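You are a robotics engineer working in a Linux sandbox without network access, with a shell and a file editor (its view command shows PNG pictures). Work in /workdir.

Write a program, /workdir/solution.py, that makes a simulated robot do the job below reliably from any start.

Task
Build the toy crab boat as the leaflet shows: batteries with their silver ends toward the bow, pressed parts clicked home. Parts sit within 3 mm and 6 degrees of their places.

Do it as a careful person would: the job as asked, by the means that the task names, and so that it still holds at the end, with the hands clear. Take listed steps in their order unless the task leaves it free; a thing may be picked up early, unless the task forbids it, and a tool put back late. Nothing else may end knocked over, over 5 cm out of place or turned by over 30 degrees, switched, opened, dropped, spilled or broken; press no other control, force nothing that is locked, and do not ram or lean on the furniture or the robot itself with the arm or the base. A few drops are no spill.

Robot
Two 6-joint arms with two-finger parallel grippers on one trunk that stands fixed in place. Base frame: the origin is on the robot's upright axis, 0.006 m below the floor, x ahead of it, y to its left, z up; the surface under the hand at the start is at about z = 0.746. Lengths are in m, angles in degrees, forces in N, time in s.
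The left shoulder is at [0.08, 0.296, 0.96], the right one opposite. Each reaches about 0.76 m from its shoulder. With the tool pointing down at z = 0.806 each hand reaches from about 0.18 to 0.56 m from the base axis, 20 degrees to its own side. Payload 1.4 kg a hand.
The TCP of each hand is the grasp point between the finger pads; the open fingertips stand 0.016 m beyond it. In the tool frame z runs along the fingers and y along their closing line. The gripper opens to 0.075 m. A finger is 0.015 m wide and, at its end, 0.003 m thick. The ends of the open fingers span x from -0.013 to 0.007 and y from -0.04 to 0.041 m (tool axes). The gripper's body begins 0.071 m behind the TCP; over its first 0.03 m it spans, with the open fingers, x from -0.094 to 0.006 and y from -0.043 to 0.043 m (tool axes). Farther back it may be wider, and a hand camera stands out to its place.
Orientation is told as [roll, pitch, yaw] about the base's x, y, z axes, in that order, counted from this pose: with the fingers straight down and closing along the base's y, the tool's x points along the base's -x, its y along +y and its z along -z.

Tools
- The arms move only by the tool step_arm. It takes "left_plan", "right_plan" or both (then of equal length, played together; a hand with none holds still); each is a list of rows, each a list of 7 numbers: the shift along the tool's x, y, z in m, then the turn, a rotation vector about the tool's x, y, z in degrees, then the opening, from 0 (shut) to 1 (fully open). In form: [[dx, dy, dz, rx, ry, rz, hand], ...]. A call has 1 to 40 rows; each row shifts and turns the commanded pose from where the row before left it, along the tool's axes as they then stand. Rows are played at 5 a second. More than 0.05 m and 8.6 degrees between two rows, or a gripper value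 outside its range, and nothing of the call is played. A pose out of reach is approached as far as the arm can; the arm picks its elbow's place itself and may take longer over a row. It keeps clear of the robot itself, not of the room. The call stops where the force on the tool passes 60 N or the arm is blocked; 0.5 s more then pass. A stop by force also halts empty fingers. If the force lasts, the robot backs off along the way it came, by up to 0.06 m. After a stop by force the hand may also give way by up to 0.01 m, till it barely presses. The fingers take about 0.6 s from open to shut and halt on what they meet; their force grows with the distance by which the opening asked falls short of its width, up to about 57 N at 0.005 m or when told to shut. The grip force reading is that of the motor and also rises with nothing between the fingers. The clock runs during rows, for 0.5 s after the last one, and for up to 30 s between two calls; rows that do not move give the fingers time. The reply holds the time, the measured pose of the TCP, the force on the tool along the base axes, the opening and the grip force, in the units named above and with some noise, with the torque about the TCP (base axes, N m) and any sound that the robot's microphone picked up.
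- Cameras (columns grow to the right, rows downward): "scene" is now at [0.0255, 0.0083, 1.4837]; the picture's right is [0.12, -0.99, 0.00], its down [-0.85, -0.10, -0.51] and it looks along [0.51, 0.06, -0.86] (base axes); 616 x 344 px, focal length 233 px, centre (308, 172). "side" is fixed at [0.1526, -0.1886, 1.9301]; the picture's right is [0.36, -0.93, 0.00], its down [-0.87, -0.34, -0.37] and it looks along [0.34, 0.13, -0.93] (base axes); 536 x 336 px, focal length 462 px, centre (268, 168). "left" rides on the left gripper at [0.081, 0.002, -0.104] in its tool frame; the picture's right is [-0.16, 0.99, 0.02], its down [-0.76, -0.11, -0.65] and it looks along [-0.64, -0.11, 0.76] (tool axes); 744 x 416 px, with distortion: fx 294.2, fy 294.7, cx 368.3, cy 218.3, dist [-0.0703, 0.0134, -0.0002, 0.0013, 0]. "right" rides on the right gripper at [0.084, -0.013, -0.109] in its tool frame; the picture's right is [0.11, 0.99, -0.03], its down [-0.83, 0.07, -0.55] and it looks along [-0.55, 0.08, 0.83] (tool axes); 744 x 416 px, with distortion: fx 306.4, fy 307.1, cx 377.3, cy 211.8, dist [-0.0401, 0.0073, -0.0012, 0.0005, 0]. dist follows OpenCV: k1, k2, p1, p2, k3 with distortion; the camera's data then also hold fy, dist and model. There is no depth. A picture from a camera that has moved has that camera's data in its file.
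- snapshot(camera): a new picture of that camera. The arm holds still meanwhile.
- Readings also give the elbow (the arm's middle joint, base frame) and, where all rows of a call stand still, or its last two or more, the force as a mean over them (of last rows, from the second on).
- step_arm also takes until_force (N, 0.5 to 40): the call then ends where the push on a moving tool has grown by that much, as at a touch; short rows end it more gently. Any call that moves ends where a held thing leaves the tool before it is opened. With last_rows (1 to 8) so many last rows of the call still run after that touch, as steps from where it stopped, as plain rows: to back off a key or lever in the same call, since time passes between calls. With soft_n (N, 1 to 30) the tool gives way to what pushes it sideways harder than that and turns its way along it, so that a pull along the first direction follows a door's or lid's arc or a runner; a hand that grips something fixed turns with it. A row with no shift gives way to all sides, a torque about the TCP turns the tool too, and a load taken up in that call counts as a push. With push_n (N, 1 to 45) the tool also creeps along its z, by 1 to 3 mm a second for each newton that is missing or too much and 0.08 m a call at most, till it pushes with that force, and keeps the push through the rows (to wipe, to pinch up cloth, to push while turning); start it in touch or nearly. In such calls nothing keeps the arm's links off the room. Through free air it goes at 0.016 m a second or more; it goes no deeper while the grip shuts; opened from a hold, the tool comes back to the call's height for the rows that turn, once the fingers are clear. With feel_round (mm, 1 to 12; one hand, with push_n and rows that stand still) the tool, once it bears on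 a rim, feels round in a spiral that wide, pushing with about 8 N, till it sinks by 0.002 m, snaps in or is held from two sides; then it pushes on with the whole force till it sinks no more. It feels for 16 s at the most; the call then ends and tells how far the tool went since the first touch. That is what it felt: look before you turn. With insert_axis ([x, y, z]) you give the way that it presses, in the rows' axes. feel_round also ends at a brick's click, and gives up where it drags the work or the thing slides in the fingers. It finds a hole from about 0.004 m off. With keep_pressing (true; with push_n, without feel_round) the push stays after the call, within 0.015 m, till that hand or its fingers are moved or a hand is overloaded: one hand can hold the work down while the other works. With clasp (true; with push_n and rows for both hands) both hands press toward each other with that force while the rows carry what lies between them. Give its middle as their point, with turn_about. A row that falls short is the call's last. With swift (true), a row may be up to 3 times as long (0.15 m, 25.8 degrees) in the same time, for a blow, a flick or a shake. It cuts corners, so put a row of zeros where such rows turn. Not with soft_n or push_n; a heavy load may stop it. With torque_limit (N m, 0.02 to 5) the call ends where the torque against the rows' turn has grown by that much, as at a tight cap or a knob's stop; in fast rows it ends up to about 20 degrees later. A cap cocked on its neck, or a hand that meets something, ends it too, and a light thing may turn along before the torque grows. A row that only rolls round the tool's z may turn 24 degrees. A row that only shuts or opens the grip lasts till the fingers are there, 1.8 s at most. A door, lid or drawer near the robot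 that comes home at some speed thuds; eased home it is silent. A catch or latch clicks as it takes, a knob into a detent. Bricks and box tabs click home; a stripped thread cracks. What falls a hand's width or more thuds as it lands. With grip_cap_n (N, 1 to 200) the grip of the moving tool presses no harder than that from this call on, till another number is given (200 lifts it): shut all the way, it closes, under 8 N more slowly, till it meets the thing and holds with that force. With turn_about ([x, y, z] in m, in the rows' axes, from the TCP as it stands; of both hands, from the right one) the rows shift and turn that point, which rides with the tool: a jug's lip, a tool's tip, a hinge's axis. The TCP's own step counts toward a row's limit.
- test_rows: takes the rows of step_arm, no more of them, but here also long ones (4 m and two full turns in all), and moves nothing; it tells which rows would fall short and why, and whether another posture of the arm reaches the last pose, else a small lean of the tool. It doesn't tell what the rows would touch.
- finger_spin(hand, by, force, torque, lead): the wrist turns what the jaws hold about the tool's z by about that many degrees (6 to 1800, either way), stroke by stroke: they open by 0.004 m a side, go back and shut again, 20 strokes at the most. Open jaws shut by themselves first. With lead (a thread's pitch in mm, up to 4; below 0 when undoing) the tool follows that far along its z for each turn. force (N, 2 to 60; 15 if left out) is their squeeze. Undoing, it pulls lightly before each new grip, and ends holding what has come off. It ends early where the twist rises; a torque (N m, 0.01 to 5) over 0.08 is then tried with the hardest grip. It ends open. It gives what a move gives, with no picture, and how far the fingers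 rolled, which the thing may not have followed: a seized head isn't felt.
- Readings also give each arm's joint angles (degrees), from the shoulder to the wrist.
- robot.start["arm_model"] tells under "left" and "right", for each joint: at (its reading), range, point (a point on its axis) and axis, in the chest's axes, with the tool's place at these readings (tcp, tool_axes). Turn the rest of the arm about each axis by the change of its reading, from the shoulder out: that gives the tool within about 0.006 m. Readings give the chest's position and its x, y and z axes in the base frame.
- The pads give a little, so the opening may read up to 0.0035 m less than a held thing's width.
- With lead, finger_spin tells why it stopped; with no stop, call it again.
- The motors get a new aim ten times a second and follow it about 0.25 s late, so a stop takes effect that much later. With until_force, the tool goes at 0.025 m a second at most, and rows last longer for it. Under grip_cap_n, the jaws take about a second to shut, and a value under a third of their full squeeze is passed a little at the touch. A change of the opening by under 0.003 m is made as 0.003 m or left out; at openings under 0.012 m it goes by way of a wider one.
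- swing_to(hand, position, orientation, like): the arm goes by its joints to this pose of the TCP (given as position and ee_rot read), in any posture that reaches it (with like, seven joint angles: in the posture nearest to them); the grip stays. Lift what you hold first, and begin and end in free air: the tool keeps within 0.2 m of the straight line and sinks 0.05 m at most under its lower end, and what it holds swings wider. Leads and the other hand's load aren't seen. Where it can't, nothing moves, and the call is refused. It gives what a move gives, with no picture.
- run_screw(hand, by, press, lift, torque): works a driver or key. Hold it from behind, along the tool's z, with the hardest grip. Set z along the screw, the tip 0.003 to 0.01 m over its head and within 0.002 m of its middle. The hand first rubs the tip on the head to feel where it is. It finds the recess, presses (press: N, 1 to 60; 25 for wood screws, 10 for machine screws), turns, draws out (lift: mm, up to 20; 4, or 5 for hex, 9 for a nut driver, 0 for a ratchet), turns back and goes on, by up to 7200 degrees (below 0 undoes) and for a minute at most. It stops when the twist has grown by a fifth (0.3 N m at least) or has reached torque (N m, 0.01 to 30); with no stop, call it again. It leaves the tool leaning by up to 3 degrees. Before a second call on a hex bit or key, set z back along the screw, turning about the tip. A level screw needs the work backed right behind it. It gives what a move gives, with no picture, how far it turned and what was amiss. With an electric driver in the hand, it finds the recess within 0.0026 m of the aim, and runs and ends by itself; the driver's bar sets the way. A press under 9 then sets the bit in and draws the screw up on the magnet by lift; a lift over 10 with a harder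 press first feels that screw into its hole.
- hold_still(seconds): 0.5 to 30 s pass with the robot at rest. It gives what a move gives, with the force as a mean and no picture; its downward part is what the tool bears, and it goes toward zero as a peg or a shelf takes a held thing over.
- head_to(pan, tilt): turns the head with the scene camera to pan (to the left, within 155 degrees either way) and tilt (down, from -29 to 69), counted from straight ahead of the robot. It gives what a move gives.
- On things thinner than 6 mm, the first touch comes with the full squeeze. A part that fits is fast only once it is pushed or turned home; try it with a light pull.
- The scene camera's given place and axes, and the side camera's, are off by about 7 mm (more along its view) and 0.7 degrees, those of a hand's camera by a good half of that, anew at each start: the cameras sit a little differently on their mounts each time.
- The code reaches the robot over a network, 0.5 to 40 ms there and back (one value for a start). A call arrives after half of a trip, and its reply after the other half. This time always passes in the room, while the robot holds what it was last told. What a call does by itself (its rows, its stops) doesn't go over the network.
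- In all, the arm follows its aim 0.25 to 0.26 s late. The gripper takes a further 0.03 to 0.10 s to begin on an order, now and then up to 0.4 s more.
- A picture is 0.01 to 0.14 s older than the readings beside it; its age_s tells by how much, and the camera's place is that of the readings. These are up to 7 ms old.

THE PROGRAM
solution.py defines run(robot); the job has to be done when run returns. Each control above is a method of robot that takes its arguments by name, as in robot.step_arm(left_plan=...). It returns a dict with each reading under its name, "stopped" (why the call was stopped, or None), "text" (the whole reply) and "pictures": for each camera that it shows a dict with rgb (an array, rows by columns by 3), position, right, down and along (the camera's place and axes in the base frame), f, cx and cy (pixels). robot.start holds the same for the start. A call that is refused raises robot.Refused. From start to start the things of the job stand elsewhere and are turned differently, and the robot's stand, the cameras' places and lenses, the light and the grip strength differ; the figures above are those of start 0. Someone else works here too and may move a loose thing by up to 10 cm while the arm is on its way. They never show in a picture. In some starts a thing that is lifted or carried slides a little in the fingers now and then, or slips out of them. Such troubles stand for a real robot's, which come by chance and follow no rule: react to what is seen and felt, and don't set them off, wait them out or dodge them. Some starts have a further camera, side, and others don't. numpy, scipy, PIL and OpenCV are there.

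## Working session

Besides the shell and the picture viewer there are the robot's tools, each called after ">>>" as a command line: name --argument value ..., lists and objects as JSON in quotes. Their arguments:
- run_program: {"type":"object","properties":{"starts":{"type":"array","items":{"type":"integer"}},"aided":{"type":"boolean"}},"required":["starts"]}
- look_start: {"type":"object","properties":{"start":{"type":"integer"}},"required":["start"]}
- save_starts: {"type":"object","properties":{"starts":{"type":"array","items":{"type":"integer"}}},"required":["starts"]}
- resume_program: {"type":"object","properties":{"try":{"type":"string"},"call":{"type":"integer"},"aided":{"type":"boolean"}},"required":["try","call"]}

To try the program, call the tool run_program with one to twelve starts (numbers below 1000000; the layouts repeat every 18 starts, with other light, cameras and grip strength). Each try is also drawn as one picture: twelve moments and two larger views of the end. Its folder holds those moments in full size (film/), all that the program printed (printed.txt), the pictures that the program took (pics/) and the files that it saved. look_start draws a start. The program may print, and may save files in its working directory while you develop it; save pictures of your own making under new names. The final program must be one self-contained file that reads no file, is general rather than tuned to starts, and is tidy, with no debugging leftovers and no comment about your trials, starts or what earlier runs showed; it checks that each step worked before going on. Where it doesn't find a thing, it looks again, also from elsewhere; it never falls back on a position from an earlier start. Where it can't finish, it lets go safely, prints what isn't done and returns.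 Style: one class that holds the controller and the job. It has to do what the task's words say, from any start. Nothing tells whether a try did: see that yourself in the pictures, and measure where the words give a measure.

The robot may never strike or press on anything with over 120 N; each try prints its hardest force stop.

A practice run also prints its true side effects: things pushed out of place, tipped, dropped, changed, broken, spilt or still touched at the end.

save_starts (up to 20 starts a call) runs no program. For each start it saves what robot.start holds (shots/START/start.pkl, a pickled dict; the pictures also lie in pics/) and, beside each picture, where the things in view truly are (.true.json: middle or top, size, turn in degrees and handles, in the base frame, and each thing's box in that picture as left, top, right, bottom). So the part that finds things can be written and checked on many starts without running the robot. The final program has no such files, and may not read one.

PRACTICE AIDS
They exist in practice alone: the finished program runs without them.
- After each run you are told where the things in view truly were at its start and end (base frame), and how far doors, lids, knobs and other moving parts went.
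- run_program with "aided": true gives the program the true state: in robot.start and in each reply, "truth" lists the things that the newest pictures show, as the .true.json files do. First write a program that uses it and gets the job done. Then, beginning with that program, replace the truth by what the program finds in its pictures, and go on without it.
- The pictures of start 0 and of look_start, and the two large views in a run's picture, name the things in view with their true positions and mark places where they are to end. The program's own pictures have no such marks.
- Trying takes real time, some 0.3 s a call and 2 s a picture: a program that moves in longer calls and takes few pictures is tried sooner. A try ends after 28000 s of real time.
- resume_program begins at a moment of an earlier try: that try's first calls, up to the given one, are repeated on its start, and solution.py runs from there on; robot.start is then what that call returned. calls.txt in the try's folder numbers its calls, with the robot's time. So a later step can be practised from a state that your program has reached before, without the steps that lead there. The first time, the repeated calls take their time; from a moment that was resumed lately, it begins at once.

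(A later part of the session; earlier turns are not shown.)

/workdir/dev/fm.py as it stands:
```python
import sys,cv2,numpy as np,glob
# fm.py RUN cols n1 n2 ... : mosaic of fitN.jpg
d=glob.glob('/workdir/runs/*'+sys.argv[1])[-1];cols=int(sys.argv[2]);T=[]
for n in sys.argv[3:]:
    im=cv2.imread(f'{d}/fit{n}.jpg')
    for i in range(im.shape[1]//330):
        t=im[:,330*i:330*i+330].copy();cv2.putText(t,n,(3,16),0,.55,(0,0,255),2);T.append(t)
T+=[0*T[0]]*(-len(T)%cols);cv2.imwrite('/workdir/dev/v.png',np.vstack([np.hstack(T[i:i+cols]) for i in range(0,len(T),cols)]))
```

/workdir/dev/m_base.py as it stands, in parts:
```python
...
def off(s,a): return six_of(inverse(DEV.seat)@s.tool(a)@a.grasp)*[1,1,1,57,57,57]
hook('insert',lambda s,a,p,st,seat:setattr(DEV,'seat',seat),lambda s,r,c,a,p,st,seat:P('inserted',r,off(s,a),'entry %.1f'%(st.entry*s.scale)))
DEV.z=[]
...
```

```bash
cd /workdir; for r in 14 16; do dev/lg 022_start$r | grep -E 'inserted|===== [a-z ]+$' | sed -E 's/inserted //; s/entry/e/; s/^[0-9]+ //' | tr '\n' ' ' | sed 's/=====/\n/g'; done; echo; python3 dev/fm.py 022_start14 6 436 503 220 241 753 838 262 76 109
```

```text
 ballast True [-0.3 -0.9 0.8 -1.1 0.5 0.1] e 5.1 
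 motor True [-1.9 -1.6 4.4 -1.2 -1.5 0.1] e 5.1 
 battery True [-1.5 -0.1 6.1 -0.3 2.1 -0.2] e 11.7 
 battery True [-0 0.1 -4.7 -0.9 0.7 1.2] e 11.7 
 rudder True [-1.3 -0.3 0.9 0.7 1.4 -0.3] e 19.4 
 deck False [-1.4 0.7 6.7 -0.7 -0 -0] e 7.8 True [-0.1 0.2 2.3 -0.4 0.1 -0] e 7.8 
 creel True [-0.5 1.2 1 1.1 0.1 -0.5] e 5.5 
 creel True [-0.5 -0.5 0.2 -1.7 3.9 -0.7] e 5.5 
 drum False [-5.3 0.8 -10.6 3.2 0.8 -1.2] e 7.2 False [-6 0.4 -10.2 3.1 -0.1 -0.5] e 7.2 True [-1.1 -0.3 -1.7 4.2 0.4 -1.3] e 7.2 
 hatch True [-0.5 -0 3.4 -0.4 1.5 0.6] e 5.8 
 ring 
 mast True [0.3 -0.1 0.3 -1.1 0.2 -0.9] e 12.3 True [-0.1 0.1 0.9 1.1 -0.9 0.4] e 12.3 
 wheelhouse True [0.6 -0.1 1 -1 -0.5 0.1] e 13.3 
 roof 
 ballast True [0.2 -2 -0.1 -1.2 0.4 0.4] e 5.1 
 motor False [2.8 1.8 4.3 1.5 0.9 0.1] e 5.1 False [0.3 -1.7 3.7 1.2 0.8 0.3] e 5.1 True [-1.3 -0.4 0.6 0.5 1 0.1] e 5.1 
 battery True [-0.1 -0.6 -4.1 -0.3 -0.6 0] e 11.6 
 battery True [0.4 0.7 -6.4 -0.7 0.3 0.8] e 11.6 
 rudder False [1.4 -0.1 18.6 0.3 0.2 -0.3] e 19.4 False [0.6 -0.8 18.1 -0.1 -1 -0.5] e 19.4 True [0.9 -0.8 0.4 -0.2 -0.7 -0.7] e 19.4 True [-1.2 -0.9 0.3 -0.4 1.6 -0.5] e 19.4 
 deck True [0.6 0.8 4 -0.3 -0.1 0.4] e 7.8 
 creel True [0.1 0.1 0.6 -0.4 -0.1 -0] e 5.5 
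 creel True [0.2 -1.1 1 -3.4 -1.5 0.2] e 5.5 
 drum False [-4.4 1.2 -12.2 -1.2 -0.1 0.3] e 7.2 False [-3.3 1.2 -11 -1.7 -0.1 -0.5] e 7.2 False [-4.5 1.8 -12.4 -0.5 -0.5 -0.2] e 7.2 False [-3.9 1.9 -12.9 0.8 -1.2 -0.6] e 7.2 True [-1 0.1 -0.8 1.1 -0.6 -1.2] e 7.2 
 hatch False [-1.4 -0.9 4.3 -0.8 -1 0.6] e 5.8 False [-0.3 1.7 7.2 -1.8 -0.7 0.8] e 5.8 False [-1.3 -0.2 4.8 -1.6 1.2 0.8] e 5.8 False [1.2 1.4 6.2 -1.7 -0.1 0.1] e 5.8 False [-0 0.8 6.6 -1.9 -1.5 0.5] e 5.8 
 ring 
 mast True [0.4 -0.4 -0.4 1.3 0.7 1.1] e 12.3 
 wheelhouse False [-0.7 2.8 14.4 1.7 0.9 0] e 13.3 True [-0.3 -0.7 1.3 0.6 1.3 -0.1] e 13.3 
 roof 
```

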